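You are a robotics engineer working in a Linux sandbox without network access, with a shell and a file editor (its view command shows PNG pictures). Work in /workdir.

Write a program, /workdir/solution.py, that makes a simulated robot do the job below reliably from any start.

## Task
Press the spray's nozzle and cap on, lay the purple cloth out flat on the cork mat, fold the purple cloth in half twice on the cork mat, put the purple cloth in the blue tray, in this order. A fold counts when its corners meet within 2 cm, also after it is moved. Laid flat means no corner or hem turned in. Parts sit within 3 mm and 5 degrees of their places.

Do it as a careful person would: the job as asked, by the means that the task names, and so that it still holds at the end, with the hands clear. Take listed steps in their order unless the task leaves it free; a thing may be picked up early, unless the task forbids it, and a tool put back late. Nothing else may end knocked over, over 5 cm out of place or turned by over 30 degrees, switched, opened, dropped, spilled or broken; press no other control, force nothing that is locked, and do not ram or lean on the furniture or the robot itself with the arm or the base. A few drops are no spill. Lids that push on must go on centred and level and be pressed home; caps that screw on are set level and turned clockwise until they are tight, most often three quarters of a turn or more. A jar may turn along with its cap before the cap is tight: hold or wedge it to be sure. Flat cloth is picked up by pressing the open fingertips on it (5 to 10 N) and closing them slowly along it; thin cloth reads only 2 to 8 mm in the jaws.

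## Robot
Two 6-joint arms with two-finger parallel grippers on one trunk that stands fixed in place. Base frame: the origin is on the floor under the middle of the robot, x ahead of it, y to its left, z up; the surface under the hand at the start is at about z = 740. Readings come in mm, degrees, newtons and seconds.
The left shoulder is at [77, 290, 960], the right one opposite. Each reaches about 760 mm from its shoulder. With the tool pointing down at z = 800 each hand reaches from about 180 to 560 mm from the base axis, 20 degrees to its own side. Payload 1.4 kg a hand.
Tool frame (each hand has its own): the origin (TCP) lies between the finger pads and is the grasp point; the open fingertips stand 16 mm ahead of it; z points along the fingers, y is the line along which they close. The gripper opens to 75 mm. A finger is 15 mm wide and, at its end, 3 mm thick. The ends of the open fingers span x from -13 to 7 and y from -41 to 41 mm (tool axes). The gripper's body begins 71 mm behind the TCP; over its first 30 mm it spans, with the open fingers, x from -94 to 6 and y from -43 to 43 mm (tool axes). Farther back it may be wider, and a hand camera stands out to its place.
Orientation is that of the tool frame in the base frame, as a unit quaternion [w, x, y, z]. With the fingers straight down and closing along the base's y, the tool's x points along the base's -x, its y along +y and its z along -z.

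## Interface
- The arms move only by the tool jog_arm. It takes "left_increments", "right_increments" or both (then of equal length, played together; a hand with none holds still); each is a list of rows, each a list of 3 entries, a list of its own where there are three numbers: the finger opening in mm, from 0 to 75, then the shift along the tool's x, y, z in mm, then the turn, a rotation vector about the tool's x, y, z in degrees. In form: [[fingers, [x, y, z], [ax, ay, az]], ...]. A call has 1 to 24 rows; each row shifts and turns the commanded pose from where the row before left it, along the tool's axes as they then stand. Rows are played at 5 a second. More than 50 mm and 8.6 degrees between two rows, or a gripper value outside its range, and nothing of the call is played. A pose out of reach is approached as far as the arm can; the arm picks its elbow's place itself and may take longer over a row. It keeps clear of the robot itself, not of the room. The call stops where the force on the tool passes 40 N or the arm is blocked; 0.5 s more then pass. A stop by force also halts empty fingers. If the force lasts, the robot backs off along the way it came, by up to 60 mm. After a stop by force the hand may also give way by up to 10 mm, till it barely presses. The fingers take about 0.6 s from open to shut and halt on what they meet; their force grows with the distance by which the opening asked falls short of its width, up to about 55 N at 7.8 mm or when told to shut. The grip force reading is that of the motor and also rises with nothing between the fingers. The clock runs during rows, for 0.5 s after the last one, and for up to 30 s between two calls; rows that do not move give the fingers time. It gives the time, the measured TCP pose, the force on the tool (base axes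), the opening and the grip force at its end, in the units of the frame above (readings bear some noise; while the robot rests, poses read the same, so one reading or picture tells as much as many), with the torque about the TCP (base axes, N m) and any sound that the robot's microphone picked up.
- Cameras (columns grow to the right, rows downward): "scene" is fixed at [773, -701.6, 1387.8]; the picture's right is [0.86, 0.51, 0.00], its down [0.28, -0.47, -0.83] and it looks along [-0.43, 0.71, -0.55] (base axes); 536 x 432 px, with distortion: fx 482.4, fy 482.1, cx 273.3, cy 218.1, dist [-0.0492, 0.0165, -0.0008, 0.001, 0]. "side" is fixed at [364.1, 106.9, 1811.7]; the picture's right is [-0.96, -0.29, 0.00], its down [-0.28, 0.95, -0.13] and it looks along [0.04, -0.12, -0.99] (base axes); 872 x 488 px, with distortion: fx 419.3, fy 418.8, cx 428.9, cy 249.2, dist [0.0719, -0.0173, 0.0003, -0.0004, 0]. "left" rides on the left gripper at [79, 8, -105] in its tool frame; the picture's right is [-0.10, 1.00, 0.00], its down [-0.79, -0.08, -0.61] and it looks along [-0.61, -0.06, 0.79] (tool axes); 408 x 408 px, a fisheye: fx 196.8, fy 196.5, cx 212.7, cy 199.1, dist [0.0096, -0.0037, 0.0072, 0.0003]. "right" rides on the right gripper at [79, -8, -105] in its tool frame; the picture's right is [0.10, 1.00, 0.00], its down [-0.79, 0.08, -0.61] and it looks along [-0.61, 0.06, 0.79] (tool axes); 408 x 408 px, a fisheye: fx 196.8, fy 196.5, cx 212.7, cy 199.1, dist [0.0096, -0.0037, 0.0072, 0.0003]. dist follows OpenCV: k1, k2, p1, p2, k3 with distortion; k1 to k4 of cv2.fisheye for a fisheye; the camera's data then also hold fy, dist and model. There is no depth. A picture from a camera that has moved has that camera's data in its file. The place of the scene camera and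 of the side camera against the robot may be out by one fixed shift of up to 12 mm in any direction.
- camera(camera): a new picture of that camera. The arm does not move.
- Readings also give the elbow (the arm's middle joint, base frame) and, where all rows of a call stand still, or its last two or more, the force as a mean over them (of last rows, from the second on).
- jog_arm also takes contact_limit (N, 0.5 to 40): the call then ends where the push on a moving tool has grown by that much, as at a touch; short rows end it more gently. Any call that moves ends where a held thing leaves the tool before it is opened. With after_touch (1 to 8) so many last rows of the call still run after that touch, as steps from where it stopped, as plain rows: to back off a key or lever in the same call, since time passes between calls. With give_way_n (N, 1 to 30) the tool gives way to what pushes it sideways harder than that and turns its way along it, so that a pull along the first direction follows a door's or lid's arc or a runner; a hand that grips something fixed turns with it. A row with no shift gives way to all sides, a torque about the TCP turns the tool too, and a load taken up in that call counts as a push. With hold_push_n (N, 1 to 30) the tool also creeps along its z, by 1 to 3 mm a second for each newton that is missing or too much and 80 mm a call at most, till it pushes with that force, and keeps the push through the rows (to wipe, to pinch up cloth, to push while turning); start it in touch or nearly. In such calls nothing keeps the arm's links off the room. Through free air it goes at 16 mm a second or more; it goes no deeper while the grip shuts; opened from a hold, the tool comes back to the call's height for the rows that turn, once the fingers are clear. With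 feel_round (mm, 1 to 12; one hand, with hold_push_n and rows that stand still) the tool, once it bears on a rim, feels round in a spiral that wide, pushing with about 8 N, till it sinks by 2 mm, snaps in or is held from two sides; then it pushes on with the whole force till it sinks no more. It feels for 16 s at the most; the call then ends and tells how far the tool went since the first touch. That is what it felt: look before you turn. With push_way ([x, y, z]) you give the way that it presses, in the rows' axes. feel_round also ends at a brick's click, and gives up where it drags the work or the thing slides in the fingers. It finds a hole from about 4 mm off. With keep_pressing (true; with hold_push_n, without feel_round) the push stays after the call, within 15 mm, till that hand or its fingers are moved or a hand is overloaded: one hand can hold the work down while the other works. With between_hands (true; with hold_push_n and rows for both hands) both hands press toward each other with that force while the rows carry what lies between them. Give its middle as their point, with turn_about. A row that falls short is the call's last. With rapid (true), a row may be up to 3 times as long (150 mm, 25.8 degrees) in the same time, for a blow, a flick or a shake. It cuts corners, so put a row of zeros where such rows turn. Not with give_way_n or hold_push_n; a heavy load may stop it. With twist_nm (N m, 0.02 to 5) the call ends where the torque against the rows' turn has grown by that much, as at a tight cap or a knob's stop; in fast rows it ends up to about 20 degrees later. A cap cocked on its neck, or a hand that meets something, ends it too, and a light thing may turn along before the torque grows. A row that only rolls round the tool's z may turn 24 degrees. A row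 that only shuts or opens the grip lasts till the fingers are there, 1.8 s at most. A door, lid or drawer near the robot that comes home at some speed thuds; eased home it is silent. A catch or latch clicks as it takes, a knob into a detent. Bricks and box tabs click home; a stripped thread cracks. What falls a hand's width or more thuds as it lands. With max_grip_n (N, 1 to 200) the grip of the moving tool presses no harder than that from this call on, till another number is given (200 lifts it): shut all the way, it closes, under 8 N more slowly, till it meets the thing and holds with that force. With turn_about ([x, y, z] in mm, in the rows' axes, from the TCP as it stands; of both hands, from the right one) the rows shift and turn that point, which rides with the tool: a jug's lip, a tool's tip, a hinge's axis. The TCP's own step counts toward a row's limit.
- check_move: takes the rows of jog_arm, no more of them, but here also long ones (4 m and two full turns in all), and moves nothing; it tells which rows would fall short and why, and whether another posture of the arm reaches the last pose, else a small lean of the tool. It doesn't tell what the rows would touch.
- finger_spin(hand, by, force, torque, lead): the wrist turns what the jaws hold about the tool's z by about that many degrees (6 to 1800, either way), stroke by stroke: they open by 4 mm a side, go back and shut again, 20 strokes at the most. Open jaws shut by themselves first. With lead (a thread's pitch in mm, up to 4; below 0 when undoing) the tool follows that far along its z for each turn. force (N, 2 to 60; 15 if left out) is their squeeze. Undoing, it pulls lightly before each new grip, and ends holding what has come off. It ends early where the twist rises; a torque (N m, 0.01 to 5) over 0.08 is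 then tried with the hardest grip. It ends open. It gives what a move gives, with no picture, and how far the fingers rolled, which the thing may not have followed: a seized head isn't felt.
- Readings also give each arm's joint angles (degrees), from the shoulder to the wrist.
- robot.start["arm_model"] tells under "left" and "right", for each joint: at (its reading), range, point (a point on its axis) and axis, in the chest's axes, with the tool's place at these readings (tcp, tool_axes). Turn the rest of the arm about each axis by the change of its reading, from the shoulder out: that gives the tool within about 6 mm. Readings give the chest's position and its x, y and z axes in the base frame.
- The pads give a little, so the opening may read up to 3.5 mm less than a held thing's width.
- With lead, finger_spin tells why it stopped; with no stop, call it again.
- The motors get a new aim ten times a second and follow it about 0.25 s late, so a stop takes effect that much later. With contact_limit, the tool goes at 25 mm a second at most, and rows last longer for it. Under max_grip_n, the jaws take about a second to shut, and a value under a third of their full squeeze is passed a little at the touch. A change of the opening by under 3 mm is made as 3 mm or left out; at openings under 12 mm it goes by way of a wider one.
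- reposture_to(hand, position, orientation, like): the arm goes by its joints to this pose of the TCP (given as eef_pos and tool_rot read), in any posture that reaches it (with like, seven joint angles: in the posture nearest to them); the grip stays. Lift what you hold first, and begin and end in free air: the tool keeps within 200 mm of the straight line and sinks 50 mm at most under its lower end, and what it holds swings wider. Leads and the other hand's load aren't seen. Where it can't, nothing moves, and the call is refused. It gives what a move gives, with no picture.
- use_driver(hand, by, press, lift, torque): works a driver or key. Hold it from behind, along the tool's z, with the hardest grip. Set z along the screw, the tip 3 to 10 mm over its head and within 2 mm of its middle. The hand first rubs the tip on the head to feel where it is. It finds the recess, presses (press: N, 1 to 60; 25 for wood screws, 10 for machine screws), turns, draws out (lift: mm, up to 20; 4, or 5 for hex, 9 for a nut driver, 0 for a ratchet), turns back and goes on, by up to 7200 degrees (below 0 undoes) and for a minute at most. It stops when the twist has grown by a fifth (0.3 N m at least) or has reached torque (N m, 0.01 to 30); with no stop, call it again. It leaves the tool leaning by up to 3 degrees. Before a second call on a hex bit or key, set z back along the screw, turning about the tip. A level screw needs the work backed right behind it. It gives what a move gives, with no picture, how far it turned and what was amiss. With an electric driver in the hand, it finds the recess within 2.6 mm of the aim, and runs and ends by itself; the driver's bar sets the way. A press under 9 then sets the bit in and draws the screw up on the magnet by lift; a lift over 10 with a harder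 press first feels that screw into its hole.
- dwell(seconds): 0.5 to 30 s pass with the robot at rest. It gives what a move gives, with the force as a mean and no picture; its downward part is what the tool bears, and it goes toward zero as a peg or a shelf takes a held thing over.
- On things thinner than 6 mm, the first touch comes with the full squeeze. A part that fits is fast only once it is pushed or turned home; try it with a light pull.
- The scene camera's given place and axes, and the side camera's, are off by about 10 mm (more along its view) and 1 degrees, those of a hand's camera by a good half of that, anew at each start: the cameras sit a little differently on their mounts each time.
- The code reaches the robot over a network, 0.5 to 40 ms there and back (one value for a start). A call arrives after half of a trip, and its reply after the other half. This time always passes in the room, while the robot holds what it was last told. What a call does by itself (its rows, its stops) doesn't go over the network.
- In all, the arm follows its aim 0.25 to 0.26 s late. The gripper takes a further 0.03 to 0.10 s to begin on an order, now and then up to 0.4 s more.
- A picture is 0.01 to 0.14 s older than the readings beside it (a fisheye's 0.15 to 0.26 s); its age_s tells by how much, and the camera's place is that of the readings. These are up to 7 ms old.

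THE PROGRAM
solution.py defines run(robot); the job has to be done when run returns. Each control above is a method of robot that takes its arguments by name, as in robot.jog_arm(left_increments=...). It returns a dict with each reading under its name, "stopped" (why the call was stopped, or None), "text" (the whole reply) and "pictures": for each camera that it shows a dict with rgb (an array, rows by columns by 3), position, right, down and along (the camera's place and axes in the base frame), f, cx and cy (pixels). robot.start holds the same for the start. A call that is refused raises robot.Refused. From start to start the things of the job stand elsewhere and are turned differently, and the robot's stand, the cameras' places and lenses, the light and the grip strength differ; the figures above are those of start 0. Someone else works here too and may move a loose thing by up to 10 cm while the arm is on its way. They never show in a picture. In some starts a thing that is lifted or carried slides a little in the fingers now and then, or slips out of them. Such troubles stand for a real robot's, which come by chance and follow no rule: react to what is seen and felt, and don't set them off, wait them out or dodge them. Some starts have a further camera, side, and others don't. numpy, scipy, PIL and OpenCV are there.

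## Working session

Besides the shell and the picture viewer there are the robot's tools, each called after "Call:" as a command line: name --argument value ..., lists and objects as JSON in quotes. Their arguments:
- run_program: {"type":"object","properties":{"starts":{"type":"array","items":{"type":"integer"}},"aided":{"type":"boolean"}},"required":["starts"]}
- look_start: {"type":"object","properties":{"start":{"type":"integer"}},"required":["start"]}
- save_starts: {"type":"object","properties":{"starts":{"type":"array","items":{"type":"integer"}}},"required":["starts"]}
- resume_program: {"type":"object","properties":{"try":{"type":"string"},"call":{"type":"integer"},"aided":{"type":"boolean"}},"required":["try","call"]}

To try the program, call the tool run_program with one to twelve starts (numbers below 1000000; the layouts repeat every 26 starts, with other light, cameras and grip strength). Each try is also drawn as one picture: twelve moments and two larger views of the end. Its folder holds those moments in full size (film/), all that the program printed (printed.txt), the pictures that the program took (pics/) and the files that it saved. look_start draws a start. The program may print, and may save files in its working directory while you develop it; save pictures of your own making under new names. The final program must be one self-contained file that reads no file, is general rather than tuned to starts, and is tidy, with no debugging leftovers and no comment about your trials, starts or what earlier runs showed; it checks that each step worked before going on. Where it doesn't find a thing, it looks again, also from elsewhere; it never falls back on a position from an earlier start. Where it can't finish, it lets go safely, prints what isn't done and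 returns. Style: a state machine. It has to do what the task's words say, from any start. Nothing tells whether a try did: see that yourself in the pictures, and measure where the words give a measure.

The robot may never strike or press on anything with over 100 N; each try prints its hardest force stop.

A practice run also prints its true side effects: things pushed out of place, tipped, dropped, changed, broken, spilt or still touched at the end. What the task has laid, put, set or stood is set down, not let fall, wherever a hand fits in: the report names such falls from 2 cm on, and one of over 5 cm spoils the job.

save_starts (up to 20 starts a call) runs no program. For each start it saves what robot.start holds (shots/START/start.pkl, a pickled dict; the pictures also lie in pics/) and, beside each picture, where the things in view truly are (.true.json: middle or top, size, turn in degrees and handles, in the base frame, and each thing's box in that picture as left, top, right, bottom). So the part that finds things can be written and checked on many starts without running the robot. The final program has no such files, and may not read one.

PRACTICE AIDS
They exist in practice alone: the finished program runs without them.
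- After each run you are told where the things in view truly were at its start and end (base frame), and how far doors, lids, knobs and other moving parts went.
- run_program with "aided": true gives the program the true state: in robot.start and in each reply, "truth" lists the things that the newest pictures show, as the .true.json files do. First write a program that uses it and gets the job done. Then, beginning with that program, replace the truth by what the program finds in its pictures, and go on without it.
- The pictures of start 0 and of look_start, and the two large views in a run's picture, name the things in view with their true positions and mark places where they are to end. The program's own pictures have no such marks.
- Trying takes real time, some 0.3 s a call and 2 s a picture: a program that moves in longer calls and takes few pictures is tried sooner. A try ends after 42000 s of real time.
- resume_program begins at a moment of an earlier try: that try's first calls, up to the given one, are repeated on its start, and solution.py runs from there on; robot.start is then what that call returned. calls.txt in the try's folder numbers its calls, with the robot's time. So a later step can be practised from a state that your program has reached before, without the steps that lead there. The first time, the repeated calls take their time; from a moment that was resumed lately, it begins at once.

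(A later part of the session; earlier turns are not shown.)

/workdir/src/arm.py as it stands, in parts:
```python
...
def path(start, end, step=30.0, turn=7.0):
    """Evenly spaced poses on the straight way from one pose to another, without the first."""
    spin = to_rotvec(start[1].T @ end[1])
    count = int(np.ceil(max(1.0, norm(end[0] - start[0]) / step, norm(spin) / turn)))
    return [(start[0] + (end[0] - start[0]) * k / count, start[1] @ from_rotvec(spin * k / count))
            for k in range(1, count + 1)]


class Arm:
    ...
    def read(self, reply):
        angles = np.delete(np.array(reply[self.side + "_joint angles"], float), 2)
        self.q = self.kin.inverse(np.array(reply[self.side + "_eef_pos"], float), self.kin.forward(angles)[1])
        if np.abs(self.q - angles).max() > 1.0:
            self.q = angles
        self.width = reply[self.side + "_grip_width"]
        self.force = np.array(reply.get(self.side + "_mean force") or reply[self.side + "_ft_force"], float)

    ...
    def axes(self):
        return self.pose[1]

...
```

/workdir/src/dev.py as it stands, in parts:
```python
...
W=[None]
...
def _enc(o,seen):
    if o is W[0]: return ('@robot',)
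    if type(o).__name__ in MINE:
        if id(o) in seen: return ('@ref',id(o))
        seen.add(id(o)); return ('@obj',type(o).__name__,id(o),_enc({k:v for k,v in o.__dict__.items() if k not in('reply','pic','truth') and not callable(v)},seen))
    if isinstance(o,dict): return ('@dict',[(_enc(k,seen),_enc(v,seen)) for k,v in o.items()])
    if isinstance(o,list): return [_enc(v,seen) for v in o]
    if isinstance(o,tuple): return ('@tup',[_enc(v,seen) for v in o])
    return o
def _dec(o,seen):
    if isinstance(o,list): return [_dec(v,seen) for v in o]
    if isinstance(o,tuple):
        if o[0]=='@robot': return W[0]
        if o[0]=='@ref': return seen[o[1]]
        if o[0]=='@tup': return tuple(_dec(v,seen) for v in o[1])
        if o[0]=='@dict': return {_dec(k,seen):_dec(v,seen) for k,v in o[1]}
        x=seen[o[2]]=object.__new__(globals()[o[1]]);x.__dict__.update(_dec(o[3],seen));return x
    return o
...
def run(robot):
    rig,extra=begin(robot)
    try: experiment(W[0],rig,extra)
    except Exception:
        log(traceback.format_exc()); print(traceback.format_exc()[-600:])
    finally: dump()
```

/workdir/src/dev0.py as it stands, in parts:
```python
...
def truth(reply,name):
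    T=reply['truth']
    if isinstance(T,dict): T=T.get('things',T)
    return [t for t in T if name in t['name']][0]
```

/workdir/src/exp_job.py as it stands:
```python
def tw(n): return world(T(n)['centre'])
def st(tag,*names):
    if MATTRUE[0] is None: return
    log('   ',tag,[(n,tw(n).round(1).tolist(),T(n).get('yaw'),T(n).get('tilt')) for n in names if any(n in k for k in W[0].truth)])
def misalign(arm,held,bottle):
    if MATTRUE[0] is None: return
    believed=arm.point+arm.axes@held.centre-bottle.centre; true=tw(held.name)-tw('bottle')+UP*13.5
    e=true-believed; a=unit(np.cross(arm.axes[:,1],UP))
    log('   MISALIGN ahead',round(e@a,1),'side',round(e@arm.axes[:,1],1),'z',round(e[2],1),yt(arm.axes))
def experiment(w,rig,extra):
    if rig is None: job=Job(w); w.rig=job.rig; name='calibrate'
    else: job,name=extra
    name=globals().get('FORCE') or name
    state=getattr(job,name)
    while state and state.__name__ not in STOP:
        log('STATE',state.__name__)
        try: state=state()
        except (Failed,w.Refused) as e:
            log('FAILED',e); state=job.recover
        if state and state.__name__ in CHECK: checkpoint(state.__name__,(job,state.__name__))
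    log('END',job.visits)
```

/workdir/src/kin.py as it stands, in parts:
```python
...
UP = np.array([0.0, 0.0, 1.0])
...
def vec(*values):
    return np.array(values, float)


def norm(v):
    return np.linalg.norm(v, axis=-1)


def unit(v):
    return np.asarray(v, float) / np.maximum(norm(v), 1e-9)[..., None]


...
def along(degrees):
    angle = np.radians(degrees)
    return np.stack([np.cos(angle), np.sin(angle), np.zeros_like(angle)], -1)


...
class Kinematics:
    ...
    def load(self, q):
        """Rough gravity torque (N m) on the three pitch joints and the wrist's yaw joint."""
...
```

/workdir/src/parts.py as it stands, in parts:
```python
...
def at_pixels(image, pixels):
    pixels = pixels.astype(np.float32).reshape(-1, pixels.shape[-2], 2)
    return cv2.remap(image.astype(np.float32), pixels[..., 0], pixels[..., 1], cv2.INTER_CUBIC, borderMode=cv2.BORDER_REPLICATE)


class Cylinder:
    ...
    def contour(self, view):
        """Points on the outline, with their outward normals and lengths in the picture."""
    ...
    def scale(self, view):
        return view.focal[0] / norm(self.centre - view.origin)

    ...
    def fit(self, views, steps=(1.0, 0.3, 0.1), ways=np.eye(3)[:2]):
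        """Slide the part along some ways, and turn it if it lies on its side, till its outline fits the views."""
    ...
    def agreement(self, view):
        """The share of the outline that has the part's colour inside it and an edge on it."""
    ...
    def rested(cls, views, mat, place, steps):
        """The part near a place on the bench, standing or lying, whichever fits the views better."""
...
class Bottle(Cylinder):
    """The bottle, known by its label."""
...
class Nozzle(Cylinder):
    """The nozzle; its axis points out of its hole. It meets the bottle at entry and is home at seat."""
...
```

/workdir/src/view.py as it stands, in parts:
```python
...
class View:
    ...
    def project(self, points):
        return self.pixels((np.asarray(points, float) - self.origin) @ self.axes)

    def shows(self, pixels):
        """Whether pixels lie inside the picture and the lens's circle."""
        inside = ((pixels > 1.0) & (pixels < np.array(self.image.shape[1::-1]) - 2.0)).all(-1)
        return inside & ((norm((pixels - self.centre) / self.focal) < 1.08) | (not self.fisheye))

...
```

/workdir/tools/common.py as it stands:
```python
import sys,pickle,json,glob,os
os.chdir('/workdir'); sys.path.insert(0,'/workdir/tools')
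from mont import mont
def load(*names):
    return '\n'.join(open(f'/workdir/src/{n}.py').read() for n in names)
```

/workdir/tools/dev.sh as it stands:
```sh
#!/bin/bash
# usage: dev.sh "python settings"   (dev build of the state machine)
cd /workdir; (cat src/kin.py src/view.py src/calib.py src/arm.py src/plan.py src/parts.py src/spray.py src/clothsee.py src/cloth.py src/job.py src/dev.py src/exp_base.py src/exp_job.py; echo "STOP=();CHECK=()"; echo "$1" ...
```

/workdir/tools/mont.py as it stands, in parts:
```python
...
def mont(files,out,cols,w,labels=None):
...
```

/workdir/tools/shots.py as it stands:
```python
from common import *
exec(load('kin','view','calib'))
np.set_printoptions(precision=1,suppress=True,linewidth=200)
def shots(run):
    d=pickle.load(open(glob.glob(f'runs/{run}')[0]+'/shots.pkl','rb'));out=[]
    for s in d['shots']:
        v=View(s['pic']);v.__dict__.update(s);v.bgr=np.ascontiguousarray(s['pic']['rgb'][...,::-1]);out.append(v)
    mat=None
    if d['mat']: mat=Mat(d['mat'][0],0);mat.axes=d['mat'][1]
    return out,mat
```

Call:
run_program --starts '[0,2,7,12,17,19]' --aided true

```text
start 0: the program ran to its end; ended at 68 s after 58 calls; force stops 0; side effects: none; picture: runs/019_start0/film.png
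truly, at the start (base frame, mm): screen spray bottle middle [486.0, -245.0, 797.0], turned -74.0 degrees; black spray nozzle middle [389.0, -268.0, 748.0], turned 77.0 degrees; teal spray cap middle [341.0, -250.0, 753.0], turned 71.0 degrees; purple cloth middle [371.0, 322.0, 759.0], its own corners [[451.0, 321.0, 743.0], [423.0, 248.0, 741.0], [302.0, 335.0, 741.0], [381.0, 419.0, 741.0]], 24% lying open; cork mat top [438.0, -20.0, 743.0], turned -90.0 degrees; blue tray top [633.0, 310.0, 744.0], turned -90.0 degrees; new display middle [391.0, -406.0, 755.0], turned -90.0 degrees; cracked display middle [458.0, -557.0, 775.0], turned -90.0 degrees; blue keypad cover middle [458.0, -583.0, 777.0], turned -90.0 degrees; small parts board middle [463.0, -406.0, 746.0], turned -90.0 degrees; red scrap tray middle [463.0, -751.0, 752.0], turned -90.0 degrees
truly, at the end (base frame, mm): screen spray bottle middle [486.0, -245.0, 797.0], turned -74.0 degrees; black spray nozzle middle [389.0, -268.0, 748.0], turned 77.0 degrees; teal spray cap middle [341.0, -250.0, 753.0], turned 71.0 degrees; purple cloth middle [371.0, 322.0, 759.0], its own corners [[451.0, 321.0, 743.0], [423.0, 248.0, 741.0], [302.0, 335.0, 741.0], [381.0, 419.0, 741.0]], 24% lying open; cork mat top [438.0, -20.0, 743.0], turned -90.0 degrees; blue tray top [633.0, 310.0, 744.0], turned -90.0 degrees; new display middle [391.0, -406.0, 755.0], turned -90.0 degrees; small parts board middle [463.0, -406.0, 746.0], turned -90.0 degrees; cracked display middle [458.0, -557.0, 775.0], turned -90.0 degrees; blue tray middle [633.0, 310.0, 755.0], turned -90.0 degrees
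solution.py", line 1688, in experiment
    if state and state.__name__ in CHECK: checkpoint(state.__name__,(job,state.__name__))
                                          ~~~~~~~~~~^^^^^^^^^^^^^^^^^^^^^^^^^^^^^^^^^^^^^
  File "solution.py", line 1485, in checkpoint
    pickle.dump((_enc((rig,extra),set()),NCALL[0],MATTRUE[0],W[0].truth),open(f'ck_{rig.reply["t"]:.1f}.pkl','wb'))
    ~~~~~~~~~~~^^^^^^^^^^^^^^^^^^^^^^^^^^^^^^^^^^^^^^^^^^^^^^^^^^^^^^^^^^^^^^^^^^^^^^^^^^^^^^^^^^^^^^^^^^^^^^^^^^^^
_pickle.PicklingError: Can't pickle <class '<run_path>.Nozzle'>: import of module '<run_path>' failed

start 2: the program ran to its end; ended at 68 s after 58 calls; force stops 0; side effects: none; picture: runs/019_start2/film.png
truly, at the start (base frame, mm): screen spray bottle middle [296.0, -282.0, 797.0], turned -51.0 degrees; black spray nozzle middle [410.0, -270.0, 748.0], turned 41.0 degrees; teal spray cap middle [606.0, -227.0, 753.0], turned -101.0 degrees; purple cloth middle [356.0, 263.0, 757.0], its own corners [[438.0, 274.0, 742.0], [401.0, 203.0, 741.0], [280.0, 263.0, 741.0], [301.0, 387.0, 741.0]], 32% lying open; cork mat top [388.0, -20.0, 743.0], turned -90.0 degrees; blue tray top [583.0, 310.0, 744.0], turned -90.0 degrees; new display middle [341.0, -406.0, 755.0], turned -90.0 degrees; cracked display middle [408.0, -557.0, 775.0], turned -90.0 degrees; blue keypad cover middle [408.0, -583.0, 777.0], turned -90.0 degrees; small parts board middle [413.0, -406.0, 746.0], turned -90.0 degrees; blue tray middle [583.0, 310.0, 755.0], turned -90.0 degrees; red scrap tray middle [413.0, -751.0, 752.0], turned -90.0 degrees; keypad cellphone leaflet middle [647.0, -583.0, 873.0], turned -90.0 degrees
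truly, at the end (base frame, mm): screen spray bottle middle [296.0, -282.0, 797.0], turned -51.0 degrees; black spray nozzle middle [410.0, -270.0, 748.0], turned 41.0 degrees; teal spray cap middle [606.0, -227.0, 753.0], turned -101.0 degrees; purple cloth middle [356.0, 263.0, 757.0], its own corners [[438.0, 274.0, 742.0], [401.0, 203.0, 741.0], [280.0, 263.0, 741.0], [301.0, 387.0, 741.0]], 32% lying open; cork mat top [388.0, -20.0, 743.0], turned -90.0 degrees; blue tray top [583.0, 310.0, 744.0], turned -90.0 degrees; new display middle [341.0, -406.0, 755.0], turned -90.0 degrees; small parts board middle [413.0, -406.0, 746.0], turned -90.0 degrees; blue tray middle [583.0, 310.0, 755.0], turned -90.0 degrees; cracked display middle [408.0, -557.0, 775.0], turned -90.0 degrees
solution.py", line 1688, in experiment
    if state and state.__name__ in CHECK: checkpoint(state.__name__,(job,state.__name__))
                                          ~~~~~~~~~~^^^^^^^^^^^^^^^^^^^^^^^^^^^^^^^^^^^^^
  File "solution.py", line 1485, in checkpoint
    pickle.dump((_enc((rig,extra),set()),NCALL[0],MATTRUE[0],W[0].truth),open(f'ck_{rig.reply["t"]:.1f}.pkl','wb'))
    ~~~~~~~~~~~^^^^^^^^^^^^^^^^^^^^^^^^^^^^^^^^^^^^^^^^^^^^^^^^^^^^^^^^^^^^^^^^^^^^^^^^^^^^^^^^^^^^^^^^^^^^^^^^^^^^
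_pickle.PicklingError: Can't pickle <class '<run_path>.Nozzle'>: import of module '<run_path>' failed

start 7: the program ran to its end; ended at 68 s after 58 calls; force stops 0; side effects: none; picture: runs/019_start7/film.png
truly, at the start (base frame, mm): screen spray bottle middle [505.0, -296.0, 797.0], turned -22.0 degrees; black spray nozzle middle [681.0, -186.0, 748.0], turned -71.0 degrees; teal spray cap middle [388.0, -263.0, 753.0], turned 121.0 degrees; purple cloth middle [397.0, 373.0, 760.0], its own corners [[476.0, 394.0, 754.0], [451.0, 316.0, 742.0], [315.0, 346.0, 741.0], [345.0, 479.0, 743.0]], 28% lying open; cork mat top [438.0, -20.0, 743.0], turned -90.0 degrees; blue tray top [633.0, 310.0, 744.0], turned -90.0 degrees; new display middle [391.0, -406.0, 755.0], turned -90.0 degrees; cracked display middle [458.0, -557.0, 775.0], turned -90.0 degrees; blue keypad cover middle [458.0, -583.0, 777.0], turned -90.0 degrees; small parts board middle [463.0, -406.0, 746.0], turned -90.0 degrees; blue tray middle [633.0, 310.0, 755.0], turned -90.0 degrees; red scrap tray middle [463.0, -751.0, 752.0], turned -90.0 degrees
truly, at the end (base frame, mm): screen spray bottle middle [505.0, -296.0, 797.0], turned -22.0 degrees; black spray nozzle middle [681.0, -186.0, 748.0], turned -71.0 degrees; teal spray cap middle [388.0, -263.0, 753.0], turned 121.0 degrees; purple cloth middle [397.0, 373.0, 760.0], its own corners [[476.0, 394.0, 754.0], [451.0, 316.0, 742.0], [315.0, 346.0, 741.0], [345.0, 479.0, 743.0]], 28% lying open; cork mat top [438.0, -20.0, 743.0], turned -90.0 degrees; blue tray top [633.0, 310.0, 744.0], turned -90.0 degrees; new display middle [391.0, -406.0, 755.0], turned -90.0 degrees; small parts board middle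 [463.0, -406.0, 746.0], turned -90.0 degrees; blue tray middle [633.0, 310.0, 755.0], turned -90.0 degrees; cracked display middle [458.0, -557.0, 775.0], turned -90.0 degrees
solution.py", line 1688, in experiment
    if state and state.__name__ in CHECK: checkpoint(state.__name__,(job,state.__name__))
                                          ~~~~~~~~~~^^^^^^^^^^^^^^^^^^^^^^^^^^^^^^^^^^^^^
  File "solution.py", line 1485, in checkpoint
    pickle.dump((_enc((rig,extra),set()),NCALL[0],MATTRUE[0],W[0].truth),open(f'ck_{rig.reply["t"]:.1f}.pkl','wb'))
    ~~~~~~~~~~~^^^^^^^^^^^^^^^^^^^^^^^^^^^^^^^^^^^^^^^^^^^^^^^^^^^^^^^^^^^^^^^^^^^^^^^^^^^^^^^^^^^^^^^^^^^^^^^^^^^^
_pickle.PicklingError: Can't pickle <class '<run_path>.Nozzle'>: import of module '<run_path>' failed

start 12: the program ran to its end; ended at 68 s after 58 calls; force stops 0; side effects: none; picture: runs/019_start12/film.png
truly, at the start (base frame, mm): screen spray bottle middle [421.0, -286.0, 797.0], turned 59.0 degrees; black spray nozzle middle [697.0, -268.0, 748.0], turned -175.0 degrees; teal spray cap middle [570.0, -238.0, 753.0], turned 137.0 degrees; purple cloth middle [417.0, 320.0, 758.0], its own corners [[500.0, 334.0, 741.0], [463.0, 258.0, 742.0], [325.0, 313.0, 741.0], [362.0, 434.0, 741.0]], 30% lying open; cork mat top [488.0, -20.0, 743.0], turned -90.0 degrees; blue tray top [683.0, 310.0, 744.0], turned -90.0 degrees; new display middle [441.0, -406.0, 755.0], turned -90.0 degrees; cracked display middle [508.0, -557.0, 775.0], turned -90.0 degrees; blue keypad cover middle [508.0, -583.0, 777.0], turned -90.0 degrees; small parts board middle [513.0, -406.0, 746.0], turned -90.0 degrees
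truly, at the end (base frame, mm): screen spray bottle middle [421.0, -286.0, 797.0], turned 59.0 degrees; black spray nozzle middle [697.0, -268.0, 748.0], turned -175.0 degrees; teal spray cap middle [570.0, -238.0, 753.0], turned 137.0 degrees; purple cloth middle [417.0, 320.0, 758.0], its own corners [[500.0, 334.0, 741.0], [463.0, 258.0, 742.0], [325.0, 313.0, 741.0], [362.0, 434.0, 741.0]], 30% lying open; cork mat top [488.0, -20.0, 743.0], turned -90.0 degrees; blue tray top [683.0, 310.0, 744.0], turned -90.0 degrees; new display middle [441.0, -406.0, 755.0], turned -90.0 degrees; small parts board middle [513.0, -406.0, 746.0], turned -90.0 degrees; cracked display middle [508.0, -557.0, 775.0], turned -90.0 degrees
solution.py", line 1688, in experiment
    if state and state.__name__ in CHECK: checkpoint(state.__name__,(job,state.__name__))
                                          ~~~~~~~~~~^^^^^^^^^^^^^^^^^^^^^^^^^^^^^^^^^^^^^
  File "solution.py", line 1485, in checkpoint
    pickle.dump((_enc((rig,extra),set()),NCALL[0],MATTRUE[0],W[0].truth),open(f'ck_{rig.reply["t"]:.1f}.pkl','wb'))
    ~~~~~~~~~~~^^^^^^^^^^^^^^^^^^^^^^^^^^^^^^^^^^^^^^^^^^^^^^^^^^^^^^^^^^^^^^^^^^^^^^^^^^^^^^^^^^^^^^^^^^^^^^^^^^^^
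_pickle.PicklingError: Can't pickle <class '<run_path>.Nozzle'>: import of module '<run_path>' failed

start 17: the program ran to its end; ended at 63 s after 55 calls; force stops 0; side effects: none; picture: runs/019_start17/film.png
truly, at the start (base frame, mm): screen spray bottle middle [410.0, -359.0, 797.0], turned -82.0 degrees; black spray nozzle middle [466.0, -319.0, 748.0], turned 95.0 degrees; teal spray cap middle [761.0, -252.0, 753.0], turned 161.0 degrees; purple cloth middle [462.0, 263.0, 758.0], its own corners [[533.0, 300.0, 741.0], [535.0, 210.0, 747.0], [393.0, 217.0, 741.0], [374.0, 354.0, 741.0]], 28% lying open; cork mat top [538.0, -70.0, 743.0], turned -90.0 degrees; blue tray top [733.0, 260.0, 744.0], turned -90.0 degrees; new display middle [491.0, -456.0, 755.0], turned -90.0 degrees; cracked display middle [558.0, -607.0, 775.0], turned -90.0 degrees; small parts board middle [563.0, -456.0, 746.0], turned -90.0 degrees; blue keypad cover middle [558.0, -633.0, 777.0], turned -90.0 degrees
truly, at the end (base frame, mm): screen spray bottle middle [410.0, -359.0, 797.0], turned -82.0 degrees; black spray nozzle middle [466.0, -319.0, 748.0], turned 95.0 degrees; teal spray cap middle [761.0, -252.0, 753.0], turned 161.0 degrees; purple cloth middle [462.0, 263.0, 758.0], its own corners [[533.0, 300.0, 741.0], [535.0, 210.0, 747.0], [393.0, 217.0, 741.0], [374.0, 354.0, 741.0]], 28% lying open; cork mat top [538.0, -70.0, 743.0], turned -90.0 degrees; blue tray top [733.0, 260.0, 744.0], turned -90.0 degrees; new display middle [491.0, -456.0, 755.0], turned -90.0 degrees; small parts board middle [563.0, -456.0, 746.0], turned -90.0 degrees; cracked display middle [558.0, -607.0, 775.0], turned -90.0 degrees
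solution.py", line 1688, in experiment
    if state and state.__name__ in CHECK: checkpoint(state.__name__,(job,state.__name__))
                                          ~~~~~~~~~~^^^^^^^^^^^^^^^^^^^^^^^^^^^^^^^^^^^^^
  File "solution.py", line 1485, in checkpoint
    pickle.dump((_enc((rig,extra),set()),NCALL[0],MATTRUE[0],W[0].truth),open(f'ck_{rig.reply["t"]:.1f}.pkl','wb'))
    ~~~~~~~~~~~^^^^^^^^^^^^^^^^^^^^^^^^^^^^^^^^^^^^^^^^^^^^^^^^^^^^^^^^^^^^^^^^^^^^^^^^^^^^^^^^^^^^^^^^^^^^^^^^^^^^
_pickle.PicklingError: Can't pickle <class '<run_path>.Nozzle'>: import of module '<run_path>' failed

start 19: the program ran to its end; ended at 62 s after 55 calls; force stops 0; side effects: none; picture: runs/019_start19/film.png
truly, at the start (base frame, mm): screen spray bottle middle [672.0, -320.0, 797.0], turned -100.0 degrees; black spray nozzle middle [499.0, -357.0, 748.0], turned 77.0 degrees; teal spray cap middle [400.0, -345.0, 753.0], turned -159.0 degrees; purple cloth middle [443.0, 279.0, 760.0], its own corners [[512.0, 337.0, 746.0], [509.0, 250.0, 741.0], [369.0, 229.0, 741.0], [363.0, 367.0, 741.0]], 28% lying open; cork mat top [488.0, -70.0, 743.0], turned -90.0 degrees; blue tray top [683.0, 260.0, 744.0], turned -90.0 degrees; new display middle [441.0, -456.0, 755.0], turned -90.0 degrees; cracked display middle [508.0, -607.0, 775.0], turned -90.0 degrees; small parts board middle [513.0, -456.0, 746.0], turned -90.0 degrees; blue keypad cover middle [508.0, -633.0, 777.0], turned -90.0 degrees
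truly, at the end (base frame, mm): screen spray bottle middle [672.0, -320.0, 797.0], turned -100.0 degrees; black spray nozzle middle [499.0, -357.0, 748.0], turned 77.0 degrees; teal spray cap middle [400.0, -345.0, 753.0], turned -159.0 degrees; purple cloth middle [443.0, 279.0, 760.0], its own corners [[512.0, 337.0, 746.0], [509.0, 250.0, 741.0], [369.0, 229.0, 741.0], [363.0, 367.0, 741.0]], 28% lying open; cork mat top [488.0, -70.0, 743.0], turned -90.0 degrees; blue tray top [683.0, 260.0, 744.0], turned -90.0 degrees; new display middle [441.0, -456.0, 755.0], turned -90.0 degrees; small parts board middle [513.0, -456.0, 746.0], turned -90.0 degrees; cracked display middle [508.0, -607.0, 775.0], turned -90.0 degrees
solution.py", line 1688, in experiment
    if state and state.__name__ in CHECK: checkpoint(state.__name__,(job,state.__name__))
                                          ~~~~~~~~~~^^^^^^^^^^^^^^^^^^^^^^^^^^^^^^^^^^^^^
  File "solution.py", line 1485, in checkpoint
    pickle.dump((_enc((rig,extra),set()),NCALL[0],MATTRUE[0],W[0].truth),open(f'ck_{rig.reply["t"]:.1f}.pkl','wb'))
    ~~~~~~~~~~~^^^^^^^^^^^^^^^^^^^^^^^^^^^^^^^^^^^^^^^^^^^^^^^^^^^^^^^^^^^^^^^^^^^^^^^^^^^^^^^^^^^^^^^^^^^^^^^^^^^^
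_pickle.PicklingError: Can't pickle <class '<run_path>.Nozzle'>: import of module '<run_path>' failed
```

```bash
cd /workdir; python3 - <<'EOF'
p='src/dev.py'; s=open(p).read()
s=s.replace("    if o is W[0]: return ('@robot',)\n","    if o is W[0]: return ('@robot',)\n    if isinstance(o,type): return ('@cls',o.__name__)\n")
s=s.replace("        if o[0]=='@ref'","        if o[0]=='@cls': return globals()[o[1]]\n        if o[0]=='@ref'")
s=s.replace("print(traceback.format_exc()[-600:])","print('EXC',traceback.format_exc()[-100:])")
s=s.replace("not in('reply','pic','truth') and not callable(v)}","not in('reply','pic','truth')}")
open(p,'w').write(s)
EOF
tools/dev.sh "CHECK=('inspect_part',)"; grep -h "find\|found" runs/019_*/dev.txt | cut -c1-200
```

```text
[47] STATE find_parts
[57]    find Cap [([346.0, -242.6, 753.0], 0.96), ([482.6, -239.5, 758.0], 0.7), ([482.6, -239.4, 758.0], 0.7)]
[57]    find Nozzle [([394.7, -261.2, 748.0], 0.93), ([404.9, -407.9, 748.0], 0.03)]
[57]    find Bottle [([491.0, -238.1, 783.5], 0.76), ([491.2, -238.0, 783.5], 0.75)]
[57]     found [('bottle', [491.5, -237.4, 797.0], -74.0, 0), ('nozzle', [394.6, -260.7, 748.0], 77.0, 0), ('cap', [346.5, -242.9, 753.0], 71.0, 90)]
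[47] STATE find_parts
[57]    find Cap [([434.8, -245.1, 753.0], 0.51), ([581.8, -192.6, 753.0], 0.96), ([435.2, -245.1, 753.0], 0.49), ([435.0, -245.2, 753.0], 0.49)]
[57]    find Nozzle [([709.2, -226.1, 748.0], 1.0), ([458.5, -370.1, 748.0], 0.0)]
[57]    find Bottle [([432.7, -240.4, 783.5], 0.57), ([432.6, -240.2, 783.5], 0.57)]
[57]     found [('bottle', [432.8, -239.7, 797.0], 59.0, 0), ('nozzle', [709.0, -225.4, 748.0], -175.0, 0), ('cap', [582.4, -193.7, 753.0], 137.0, 90)]
[44] STATE find_parts
[54]    find Cap [([762.7, -258.3, 753.0], 0.87), ([403.3, -365.6, 753.0], 0.62), ([403.7, -365.0, 753.0], 0.58)]
[54]    find Nozzle [([466.4, -324.9, 748.0], 1.0), ([335.5, -447.1, 748.0], 0.0), ([331.8, -64.0, 748.0], 0.04)]
[54]    find Bottle [([717.8, -274.4, 783.5], 0.2), ([409.7, -364.8, 783.5], 0.54), ([409.8, -364.9, 783.5], 0.55), ([727.6, -258.5, 783.5], 0.15)]
[54]     found [('bottle', [410.0, -364.1, 797.0], -82.0, 0), ('nozzle', [466.3, -324.4, 748.0], 95.0, 0), ('cap', [761.6, -259.0, 753.0], 161.0, 90)]
[44] STATE find_parts
[54]    find Cap [([654.9, -305.3, 753.0], 0.58), ([385.5, -328.7, 753.0], 0.99), ([655.1, -305.3, 753.0], 0.59)]
[54]    find Nozzle [([485.3, -342.3, 748.0], 1.0), ([266.9, -438.6, 748.0], 0.19), ([649.6, -55.9, 751.0], 0.04)]
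[54]    find Bottle [([658.7, -306.8, 783.5], 0.81), ([658.8, -306.5, 783.5], 0.8)]
[54]     found [('bottle', [658.6, -306.2, 797.0], -100.0, 0), ('nozzle', [485.2, -341.2, 748.0], 77.0, 0), ('cap', [386.3, -328.1, 753.0], -159.0, 90)]
[47] STATE find_parts
[57]    find Cap [([302.8, -277.4, 753.0], 0.51), ([614.8, -215.0, 753.0], 0.98), ([302.8, -278.5, 753.0], 0.48)]
[57]    find Nozzle [([419.2, -259.3, 748.0], 1.0), ([189.8, -321.1, 747.0], 0.21)]
[57]    find Bottle [([304.8, -271.6, 783.5], 0.54), ([304.7, -271.8, 783.5], 0.55)]
[57]     found [('bottle', [305.4, -271.5, 797.0], -51.0, 0), ('nozzle', [419.3, -258.5, 748.0], 41.0, 0), ('cap', [614.9, -213.9, 753.0], -101.0, 90)]
[47] STATE find_parts
[57]    find Cap [([386.3, -254.5, 753.0], 0.99), ([506.7, -289.4, 753.0], 0.7)]
[57]    find Nozzle [([680.3, -177.0, 748.0], 0.85), ([454.6, -158.6, 751.0], 0.09)]
[57]    find Bottle [([503.6, -287.0, 783.5], 0.68), ([503.9, -287.0, 783.5], 0.7)]
[57]     found [('bottle', [504.3, -286.6, 797.0], -22.0, 0), ('nozzle', [679.9, -175.9, 748.0], -71.0, 0), ('cap', [387.2, -254.0, 753.0], 121.0, 90)]
```

Call:
run_program --starts '[0]' --aided true

```text
start 0: the program ran to its end; ended at 374 s after 317 calls; force stops 0; side effects: none; picture: runs/020_start0/film.png
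truly, at the start (base frame, mm): screen spray bottle middle [486.0, -245.0, 797.0], turned -74.0 degrees; black spray nozzle middle [389.0, -268.0, 748.0], turned 77.0 degrees; teal spray cap middle [341.0, -250.0, 753.0], turned 71.0 degrees; purple cloth middle [371.0, 322.0, 759.0], its own corners [[451.0, 321.0, 743.0], [423.0, 248.0, 741.0], [302.0, 335.0, 741.0], [381.0, 419.0, 741.0]], 24% lying open; cork mat top [438.0, -20.0, 743.0], turned -90.0 degrees; blue tray top [633.0, 310.0, 744.0], turned -90.0 degrees; new display middle [391.0, -406.0, 755.0], turned -90.0 degrees; cracked display middle [458.0, -557.0, 775.0], turned -90.0 degrees; blue keypad cover middle [458.0, -583.0, 777.0], turned -90.0 degrees; small parts board middle [463.0, -406.0, 746.0], turned -90.0 degrees; red scrap tray middle [463.0, -751.0, 752.0], turned -90.0 degrees
truly, at the end (base frame, mm): screen spray bottle middle [486.0, -245.0, 797.0], turned -73.0 degrees; black spray nozzle middle [486.0, -282.0, 747.0], turned 4.0 degrees; teal spray cap middle [341.0, -250.0, 753.0], turned 71.0 degrees; purple cloth middle [371.0, 322.0, 759.0], its own corners [[451.0, 321.0, 743.0], [423.0, 248.0, 741.0], [302.0, 335.0, 741.0], [381.0, 419.0, 741.0]], 24% lying open; cork mat top [438.0, -20.0, 743.0], turned -90.0 degrees; blue tray top [633.0, 310.0, 744.0], turned -90.0 degrees; new display middle [391.0, -406.0, 755.0], turned -90.0 degrees; small parts board middle [463.0, -406.0, 746.0], turned -90.0 degrees; cracked display middle [458.0, -557.0, 775.0], turned -90.0 degrees; blue keypad cover middle [458.0, -583.0, 777.0], turned -90.0 degrees; blue tray middle [633.0, 310.0, 755.0], turned -90.0 degrees; keypad cellphone leaflet middle [697.0, -583.0, 873.0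], turned -90.0 degrees
EXC name} did not work in {most} goes")
<run_path>.GiveUp: putting the nozzle on did not work in 9 goes
```

```bash
cd /workdir; grep -v "  sink" runs/020_start0/dev.txt | cut -c1-170 | head -120
```

```text
[0] STATE calibrate
[47] STATE find_parts
[57]       rested Cap [([346.6, -240.1, 758.0], np.float64(101.0)), ([346.6, -242.1, 753.0], np.float64(157.7))]
[57]       rested Cap [([483.1, -240.0, 758.0], np.float64(57.0)), ([484.6, -241.0, 753.0], np.float64(52.0))]
[57]       rested Cap [([483.0, -239.9, 758.0], np.float64(57.0)), ([484.6, -240.9, 753.0], np.float64(52.0))]
[57]    find Cap [([346.6, -242.1, 753.0], 0.97), ([483.1, -240.0, 758.0], 0.67), ([483.0, -239.9, 758.0], 0.69)]
[57]       rested Nozzle [([394.9, -261.2, 748.0], np.float64(70.3)), ([394.4, -260.7, 747.0], np.float64(58.1))]
[57]       rested Nozzle [([404.9, -407.9, 748.0], np.float64(27.6)), ([403.7, -408.4, 747.0], np.float64(25.3))]
[57]    find Nozzle [([394.9, -261.2, 748.0], 1.0), ([404.9, -407.9, 748.0], 0.03)]
[57]       rested Bottle [([354.8, -241.4, 783.5], np.float64(87.1))]
[57]       rested Bottle [([491.0, -238.0, 783.5], np.float64(141.6))]
[57]       rested Bottle [([354.6, -241.6, 783.5], np.float64(87.1))]
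[57]       rested Bottle [([491.2, -238.1, 783.5], np.float64(141.4))]
[57]    find Bottle [([491.0, -238.0, 783.5], 0.74), ([491.2, -238.1, 783.5], 0.74)]
[57]     found [('bottle', [491.5, -237.4, 797.0], -74.0, 0), ('nozzle', [394.6, -260.7, 748.0], 77.0, 0), ('cap', [346.5, -242.9, 753.0], 71.0, 90)]
[58] CHECKPOINT inspect_part t 68.2 call 58
[58] STATE inspect_part
[64]       rested Nozzle [([394.6, -260.9, 748.0], np.float64(43.8)), ([395.8, -259.5, 747.0], np.float64(32.6))]
[64]    inspect [ 394.6 -260.9  748. ] [ 0.  0. -1.] [1.0, 1.0]
[64]     seen [('nozzle', [394.6, -260.7, 748.0], 77.0, 0)]
[64] STATE take_part
[64]    take (10, 15) 5.74 0.33
[67]       close nozzle [ 394.7 -261.4  748. ] [1.0]
[70]       close nozzle [ 394.9 -261.   747.9] [1.0, 0.98]
[73]       close nozzle [ 395.1 -260.6  747.8] [0.88, 1.0, 1.0]
[84]    grasp [ 395.2 -260.1  748. ] 1.0 [-0.6 -0.6 -0.2]
[87]    closed 12.7 0.65 [ 3.   0.  12.4]
[88] STATE push_part
[88]    push (-79, 15) -163.86
[92]       close bottle [ 490.3 -239.5  784. ] [0.41]
[95]       close bottle [ 491.4 -243.9  775. ] [0.37, 0.46]
[98]       close bottle [ 491.7 -244.   775.4] [0.32, 0.48, 0.44]
[98]       slid [0.2 0.  0.9] 0.78
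[105]       slid [-0.1  0.  -0.2] 0.7
[105]    over 0.0 [ 0.  -0.2  0. ] 0.44
[105]    MISALIGN ahead 4.7 side 0.6 z -8.3 (-80, 15)
[116]    pushed 0.0 -5.72 False
[116]     pushed [('nozzle', [491.5, -241.4, 845.0], -3.0, 59), ('bottle', [490.5, -228.4, 799.0], -74.0, 9)]
[118] STATE check_part
[124] RESULT nozzle [ 2.   2.  -9.4] [0.0, 0.34, 0.0, 0.29]
[124]     end [('nozzle', [491.6, -274.4, 747.0], 4.0, 90), ('bottle', [491.5, -237.4, 797.0], -73.0, 0)]
[124] FAILED the nozzle is not on the bottle
[124] STATE recover
[125] STATE find_parts
[135]       rested Cap [([346.7, -239.9, 758.0], np.float64(101.0)), ([346.2, -242.4, 753.0], np.float64(157.3))]
[135]       rested Cap [([483.6, -239.7, 758.0], np.float64(57.5)), ([493.7, -240.2, 753.0], np.float64(51.8))]
[135]       rested Cap [([483.7, -239.8, 758.0], np.float64(57.5)), ([493.8, -240.3, 753.0], np.float64(51.7))]
[135]    find Cap [([346.2, -242.4, 753.0], 0.93), ([483.6, -239.7, 758.0], 0.7), ([483.7, -239.8, 758.0], 0.7)]
[135]       rested Nozzle [([491.7, -275.5, 748.0], np.float64(37.1)), ([492.7, -275.5, 747.0], np.float64(37.7))]
[135]    find Nozzle [([491.7, -275.5, 748.0], 0.68)]
[135]       rested Bottle [([354.5, -241.3, 783.5], np.float64(87.1))]
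[135]       rested Bottle [([491.4, -237.7, 783.5], np.float64(141.9))]
[135]       rested Bottle [([355.0, -241.3, 783.5], np.float64(87.0))]
[135]       rested Bottle [([491.5, -238.1, 783.5], np.float64(142.0))]
[135]    find Bottle [([491.4, -237.7, 783.5], 0.77), ([491.5, -238.1, 783.5], 0.76)]
[135]     found [('bottle', [491.5, -237.4, 797.0], -73.0, 0), ('nozzle', [491.6, -274.4, 747.0], 4.0, 90), ('cap', [346.5, -242.9, 753.0], 71.0, 90)]
[136] CHECKPOINT inspect_part t 155.9 call 136
[136] STATE inspect_part
[142]       rested Nozzle [([487.0, -275.5, 748.0], np.float64(16.6)), ([491.9, -274.7, 747.0], np.float64(31.4))]
[142]    inspect [ 491.9 -274.7  747. ] [ 0.1 -1.   0. ] [0.99, 0.91]
[142]     seen [('nozzle', [491.6, -274.4, 747.0], 4.0, 90)]
[145]       rested Nozzle [([491.4, -276.3, 748.0], np.float64(29.6)), ([491.5, -274.8, 747.0], np.float64(49.0))]
[145]    inspect [ 491.5 -274.8  747. ] [ 0.1 -1.   0. ] [1.0, 0.91, 0.97]
[145]     seen [('nozzle', [491.6, -274.4, 747.0], 4.0, 90)]
[148]       rested Nozzle [([491.4, -276.2, 748.0], np.float64(35.2)), ([491.5, -274.8, 747.0], np.float64(64.4))]
[148]    inspect [ 491.5 -274.8  747. ] [ 0.1 -1.   0. ] [1.0, 0.91, 0.97, 1.0]
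[148]     seen [('nozzle', [491.6, -274.4, 747.0], 4.0, 90)]
[148] FAILED the nozzle's open end is not to be seen
[148] STATE recover
[149] STATE find_parts
[159]       rested Cap [([346.8, -240.3, 758.0], np.float64(99.7)), ([346.3, -242.3, 753.0], np.float64(155.6))]
[159]       rested Cap [([483.2, -238.8, 758.0], np.float64(57.0)), ([485.2, -240.8, 753.0], np.float64(51.9))]
[159]       rested Cap [([483.6, -239.4, 758.0], np.float64(57.0)), ([485.2, -240.4, 753.0], np.float64(51.9))]
[159]    find Cap [([346.3, -242.3, 753.0], 0.93), ([483.2, -238.8, 758.0], 0.69), ([483.6, -239.4, 758.0], 0.7)]
[159]       rested Nozzle [([491.8, -275.3, 748.0], np.float64(34.8)), ([492.3, -275.3, 747.0], np.float64(35.3))]
[159]       rested Nozzle [([404.6, -408.0, 748.0], np.float64(27.4)), ([403.9, -408.2, 747.0], np.float64(25.2))]
[159]    find Nozzle [([491.8, -275.3, 748.0], 0.78), ([404.6, -408.0, 748.0], 0.04)]
[159]       rested Bottle [([354.4, -241.1, 783.5], np.float64(86.8))]
[159]       rested Bottle [([491.6, -237.8, 783.5], np.float64(142.8))]
[159]       rested Bottle [([354.5, -241.2, 783.5], np.float64(86.9))]
[159]       rested Bottle [([491.5, -237.6, 783.5], np.float64(142.8))]
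[159]    find Bottle [([491.6, -237.8, 783.5], 0.75), ([491.5, -237.6, 783.5], 0.75)]
[159]     found [('bottle', [491.5, -237.4, 797.0], -73.0, 0), ('nozzle', [491.6, -274.4, 747.0], 4.0, 90), ('cap', [346.5, -242.9, 753.0], 71.0, 90)]
[160] CHECKPOINT inspect_part t 184.6 call 160
[160] STATE inspect_part
[166]       rested Nozzle [([487.6, -276.0, 748.0], np.float64(15.5)), ([492.0, -275.0, 747.0], np.float64(29.9))]
[166]    inspect [ 492. -275.  747.] [ 0.1 -1.   0. ] [0.95, 0.94]
[166]     seen [('nozzle', [491.6, -274.4, 747.0], 4.0, 90)]
[169]       rested Nozzle [([491.1, -276.1, 748.0], np.float64(29.0)), ([491.5, -275.1, 747.0], np.float64(46.1))]
[169]    inspect [ 491.5 -275.1  747. ] [ 0.1 -1.   0. ] [0.95, 0.91, 0.86]
[169]     seen [('nozzle', [491.6, -274.4, 747.0], 4.0, 90)]
[172]       rested Nozzle [([491.2, -275.8, 748.0], np.float64(35.0)), ([491.6, -275.0, 747.0], np.float64(59.5))]
[172]    inspect [ 491.6 -275.   747. ] [ 0.1 -1.   0. ] [0.95, 0.89, 0.86, 0.95]
[172]     seen [('nozzle', [491.6, -274.4, 747.0], 4.0, 90)]
[172] FAILED the nozzle's open end is not to be seen
[172] STATE recover
[173] STATE find_parts
[183]       rested Cap [([346.6, -240.3, 758.0], np.float64(100.0)), ([346.6, -242.4, 753.0], np.float64(157.5))]
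[183]       rested Cap [([482.7, -238.3, 758.0], np.float64(58.1)), ([484.7, -239.8, 753.0], np.float64(52.1))]
[183]       rested Cap [([482.8, -238.3, 758.0], np.float64(58.1)), ([484.8, -239.8, 753.0], np.float64(52.1))]
[183]    find Cap [([346.6, -242.4, 753.0], 0.94), ([482.7, -238.3, 758.0], 0.69), ([482.8, -238.3, 758.0], 0.69)]
[183]       rested Nozzle [([492.0, -275.6, 748.0], np.float64(36.0)), ([492.5, -275.6, 747.0], np.float64(35.1))]
[183]       rested Nozzle [([404.6, -408.1, 748.0], np.float64(26.1)), ([404.0, -408.1, 747.0], np.float64(24.2))]
[183]    find Nozzle [([492.0, -275.6, 748.0], 0.73), ([404.6, -408.1, 748.0], 0.03)]
[183]       rested Bottle [([354.9, -241.2, 783.5], np.float64(88.9))]
[183]       rested Bottle [([491.6, -237.8, 783.5], np.float64(141.3))]
[183]       rested Bottle [([355.2, -241.0, 783.5], np.float64(88.9))]
[183]       rested Bottle [([491.7, -237.7, 783.5], np.float64(141.1))]
[183]    find Bottle [([491.6, -237.8, 783.5], 0.74), ([491.7, -237.7, 783.5], 0.74)]
[183]     found [('bottle', [491.5, -237.4, 797.0], -73.0, 0), ('nozzle', [491.6, -274.4, 747.0], 4.0, 90), ('cap', [346.5, -242.9, 753.0], 71.0, 90)]
[184] CHECKPOINT inspect_part t 213.5 call 184
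[184] STATE inspect_part
[190]       rested Nozzle [([487.3, -276.1, 748.0], np.float64(15.7)), ([492.2, -275.1, 747.0], np.float64(31.9))]
[190]    inspect [ 492.2 -275.1  747. ] [ 0.1 -1.   0. ] [0.98, 0.94]
[190]     seen [('nozzle', [491.6, -274.4, 747.0], 4.0, 90)]
[193]       rested Nozzle [([491.3, -276.4, 748.0], np.float64(29.2)), ([491.5, -275.1, 747.0], np.float64(48.2))]
[193]    inspect [ 491.5 -275.1  747. ] [ 0.1 -1.   0. ] [0.99, 0.91, 0.93]
[193]     seen [('nozzle', [491.6, -274.4, 747.0], 4.0, 90)]
[196]       rested Nozzle [([491.3, -276.3, 748.0], np.float64(34.9)), ([491.7, -275.1, 747.0], np.float64(64.2))]
[196]    inspect [ 491.7 -275.1  747. ] [ 0.1 -1.   0. ] [0.98, 0.91, 0.9, 0.99]
```

```bash
cd /workdir; sed -i "/log('      rested'/d" src/parts.py; cat > tools/sp.py <<'EOF'
from shots import *
def log(*a): pass
exec(load('parts'))
def over(v,part,col,im,k=3):
    P=v.project(part.contour(v)[0])
    for p in P: cv2.circle(im,tuple(np.int32((p+.5)*k)),1,col,-1)
def crop(v,parts,half=70,k=3):
    im=cv2.resize(v.bgr,None,fx=k,fy=k,interpolation=cv2.INTER_CUBIC)
    for p,c in zip(parts,[(0,0,255),(0,255,0),(255,0,0)]): over(v,p,c,im,k)
    u,w=np.int32(v.project(parts[0].centre)*k); im=cv2.copyMakeBorder(im,*[half*k]*4,0)
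    return im[w:w+2*half*k,u:u+2*half*k].copy()
EOF
cat > /tmp/a.py <<'EOF'
import sys; sys.path.insert(0,'tools')
from sp import *
S,mat=shots('020_start0'); ims=[]
V=[v for v in S if v.n in (92,95,98,105)]
for v in V: ims.append(crop(v,[Bottle([491.5,-237.4,783.5]),Bottle([491.7,-244,775.4])]))
mont(ims,'view/a.png',4,380)
EOF
python3 /tmp/a.py; grep -A12 "MISALIGN" runs/020_start0/dev.txt | cut -c1-100
```

```text
[105]    MISALIGN ahead 4.7 side 0.6 z -8.3 (-80, 15)
[106]       sink 0.0 [ 0.5  0.8 20.9] [-0.6  0.2  7.3] False
[107]       sink 1.6 [ 0.5  0.9 20.9] [-0.9  0.1  8.8] False
[108]       sink 7.6 [ 0.6  0.5 21.6] [ 0.6  0.  14.8] False
[109]       sink 7.8 [ 1.  -1.  20.6] [-1.2 -1.  15.1] False
[110]       sink 4.4 [ 0.8 -2.4 17.4] [-0.  -0.8 11.7] False
[111]       sink 2.4 [ 0.5 -3.5 12.6] [-0.4 -1.8  9.7] False
[112]       sink 4.0 [ 1.2 -4.1 12. ] [ 0.2 -2.  11.3] False
[113]       sink 1.4 [-2.6 -0.9  6.7] [ 1.1 -1.7  8.7] False
[114]       sink 0.0 [-4.2  1.4  0.9] [ 0.7 -0.8  3.9] False
[115]       sink 0.0 [-2.7  0.8  0.7] [-1.9 -0.8  2.3] False
[116]       sink 0.0 [-0.7  1.   0.3] [-1.1 -0.8  3.5] False
[116]    pushed 0.0 -5.72 False
```

View /workdir/view/a.png

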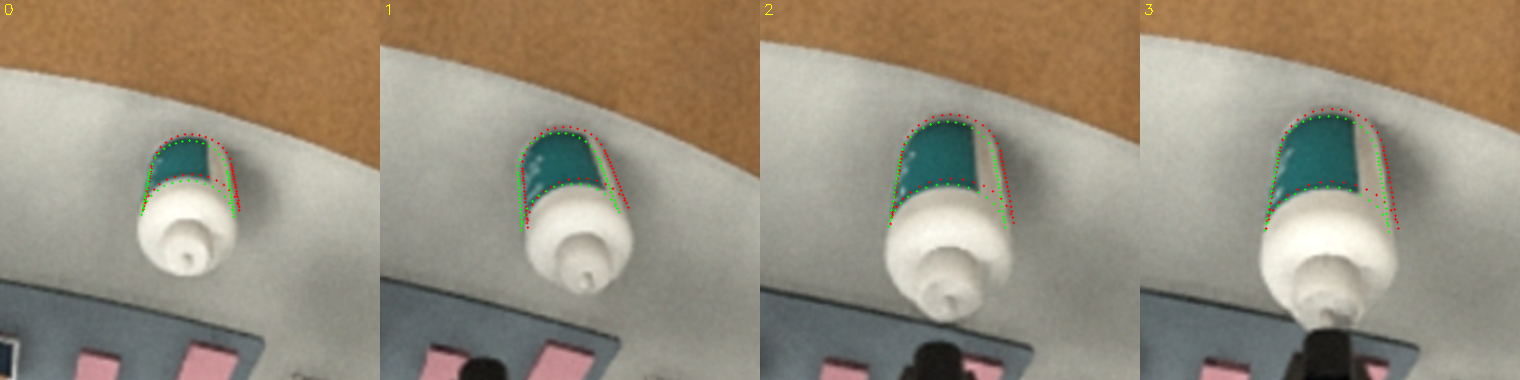

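```bash
cd /workdir; cat > /tmp/a.py <<'EOF'
import sys; sys.path.insert(0,'tools')
from sp import *
S,mat=shots('020_start0'); ims=[]
V=[v for v in S if v.n in (139,142,145,148,61,64,73,84)]
for v in V:
    c=[491.6,-274.4,747] if v.n>100 else [394.6,-260.7,748]
    v.bgr=(255*(v.bgr/255.)**.5).astype(np.uint8)
    ims.append(crop(v,[Nozzle(c)][:1],20,9)); 
    u,w=np.int32(v.project(np.array(c))); ims[-1]=cv2.resize(v.bgr[w-20:w+20,u-20:u+20],None,fx=9,fy=9,interpolation=cv2.INTER_CUBIC)
    print(v.n,(v.origin-c).round())
mont(ims,'view/a.png',4,300)
EOF
python3 /tmp/a.py
```

```text
61 [-114.   68.  176.]
64 [-112. -113.  149.]
73 [-102.  -31.  118.]
84 [-102.  -29.   95.]
139 [-210.   56.  175.]
142 [-123.  -97.  154.]
145 [   2. -160.  156.]
148 [-212.   51.  176.]
```

View /workdir/view/a.png

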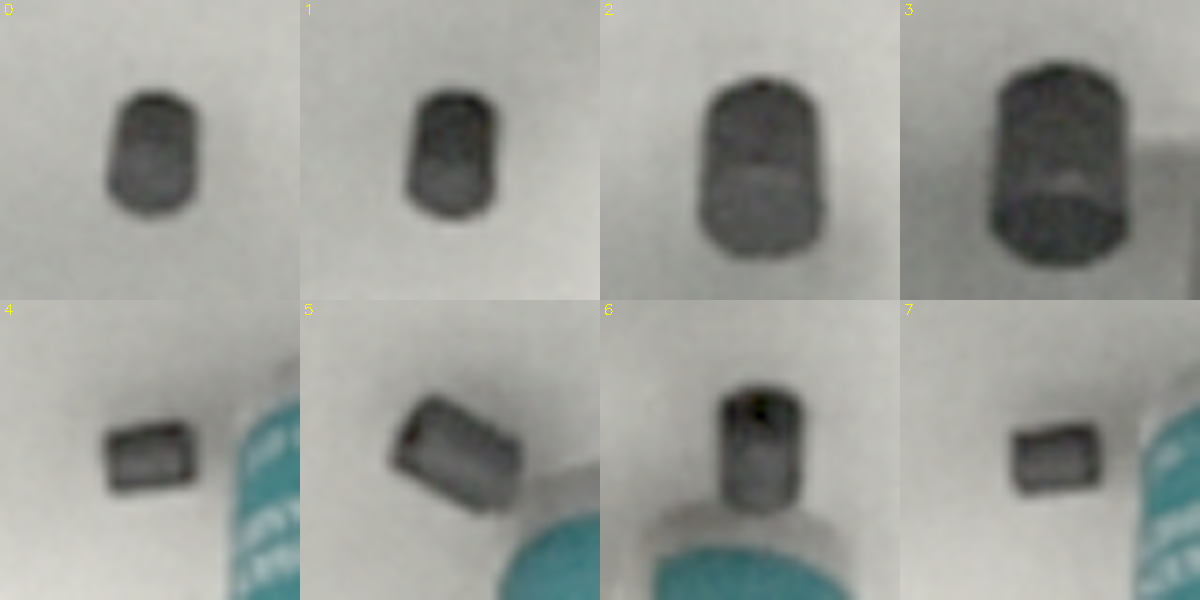

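```bash
cd /workdir; cat > /tmp/a.py <<'EOF'
import sys; sys.path.insert(0,'tools')
from sp import *
for run in ('020_start0','018_start2','018_start19'):
  S,mat=shots(run)
  for v in S:
    if not v.fisheye or not hasattr(v,'truth'): continue
    t=v.truth.get('black spray nozzle')
    if not t or t['centre'][2]>752: continue
    c=mat.centre+(np.array(t['centre'])-v.truth['cork mat']['top'])@mat.axes.T
    if not 100<norm(v.origin-c)<260 or not v.shows(v.project(c)): continue
    p=Nozzle.rested([v],mat,c,(1,1,.5,.2))
    p=Nozzle(c,-UP if t['tilt']<40 else unit(vec(.1,-1,0))).fit([v],(1,.3,.1))
    eye=unit(v.origin-p.centre); f=eye@p.axis; near=unit(eye-f*p.axis); ac=np.cross(p.axis,near)
    face=p.centre+np.sign(f)*p.axis*8
    ring=along(np.arange(0,360,30.))[:,:2]@[near,ac]
    g=v.image.sum(-1)
    a,b=(at_pixels(g,v.project(face+ring*r)) for r in (.7,4.5))
    print(run,v.n,t['tilt'],round(f,2),round(p.scale(v),2),round(p.agreement(v),2),a.mean().round(3),np.median(b).round(3),(a.mean()/np.median(b)).round(2))
EOF
python3 /tmp/a.py | awk '{print $1,$2,$3,$4,$5,$6,$9}' | head -50 | column -c 160
```

```text
bash: column: command not found
```

```bash
cd /workdir; python3 /tmp/a.py | awk '{print $2,$3,$4,$5,$6,$9}' | head -48 | paste - - -
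```

```text
61 0 -0.8 0.89 1.0 0.95	64 0 -0.69 0.9 1.0 1.06	67 0 -0.86 0.98 1.0 1.04
70 0 -0.78 1.04 1.0 1.01	73 0 -0.74 1.23 1.0 1.0	84 0 -0.66 1.37 1.0 1.03
87 1 -0.66 1.38 0.67 0.93	121 90 0.49 0.8 0.89 0.33	142 90 0.39 0.89 0.93 0.37
145 90 0.71 0.88 1.0 0.15	166 90 0.45 0.89 0.91 0.42	169 90 0.71 0.89 0.86 0.14
190 90 0.44 0.89 0.94 0.54	193 90 0.71 0.88 0.9 0.23	214 90 0.39 0.89 0.89 0.53
217 90 0.71 0.89 0.84 0.14	238 90 0.46 0.89 0.94 0.83	241 90 0.72 0.88 0.9 0.48
262 90 0.46 0.89 0.91 0.4	265 90 0.72 0.88 0.88 0.21	286 90 0.38 0.89 0.94 0.48
289 90 0.72 0.88 0.86 0.11	310 90 0.44 0.89 0.92 0.43	313 90 0.71 0.89 0.88 0.24
61 0 -0.69 0.9 1.0 1.0	64 0 -0.69 0.89 1.0 0.91	77 0 -0.78 1.14 1.0 0.98
83 0 -0.72 1.26 1.0 1.0	91 0 -0.66 1.37 1.0 0.91	94 0 -0.66 1.38 0.67 0.97
58 0 -0.68 0.9 1.0 0.9	61 0 -0.69 0.91 1.0 0.96	67 0 -0.65 0.78 0.86 0.99
74 0 -0.64 1.27 1.0 1.03	80 0 -0.54 1.37 1.0 1.01	88 0 -0.44 1.47 1.0 1.07
91 0 -0.44 1.47 0.69 1.03		
```

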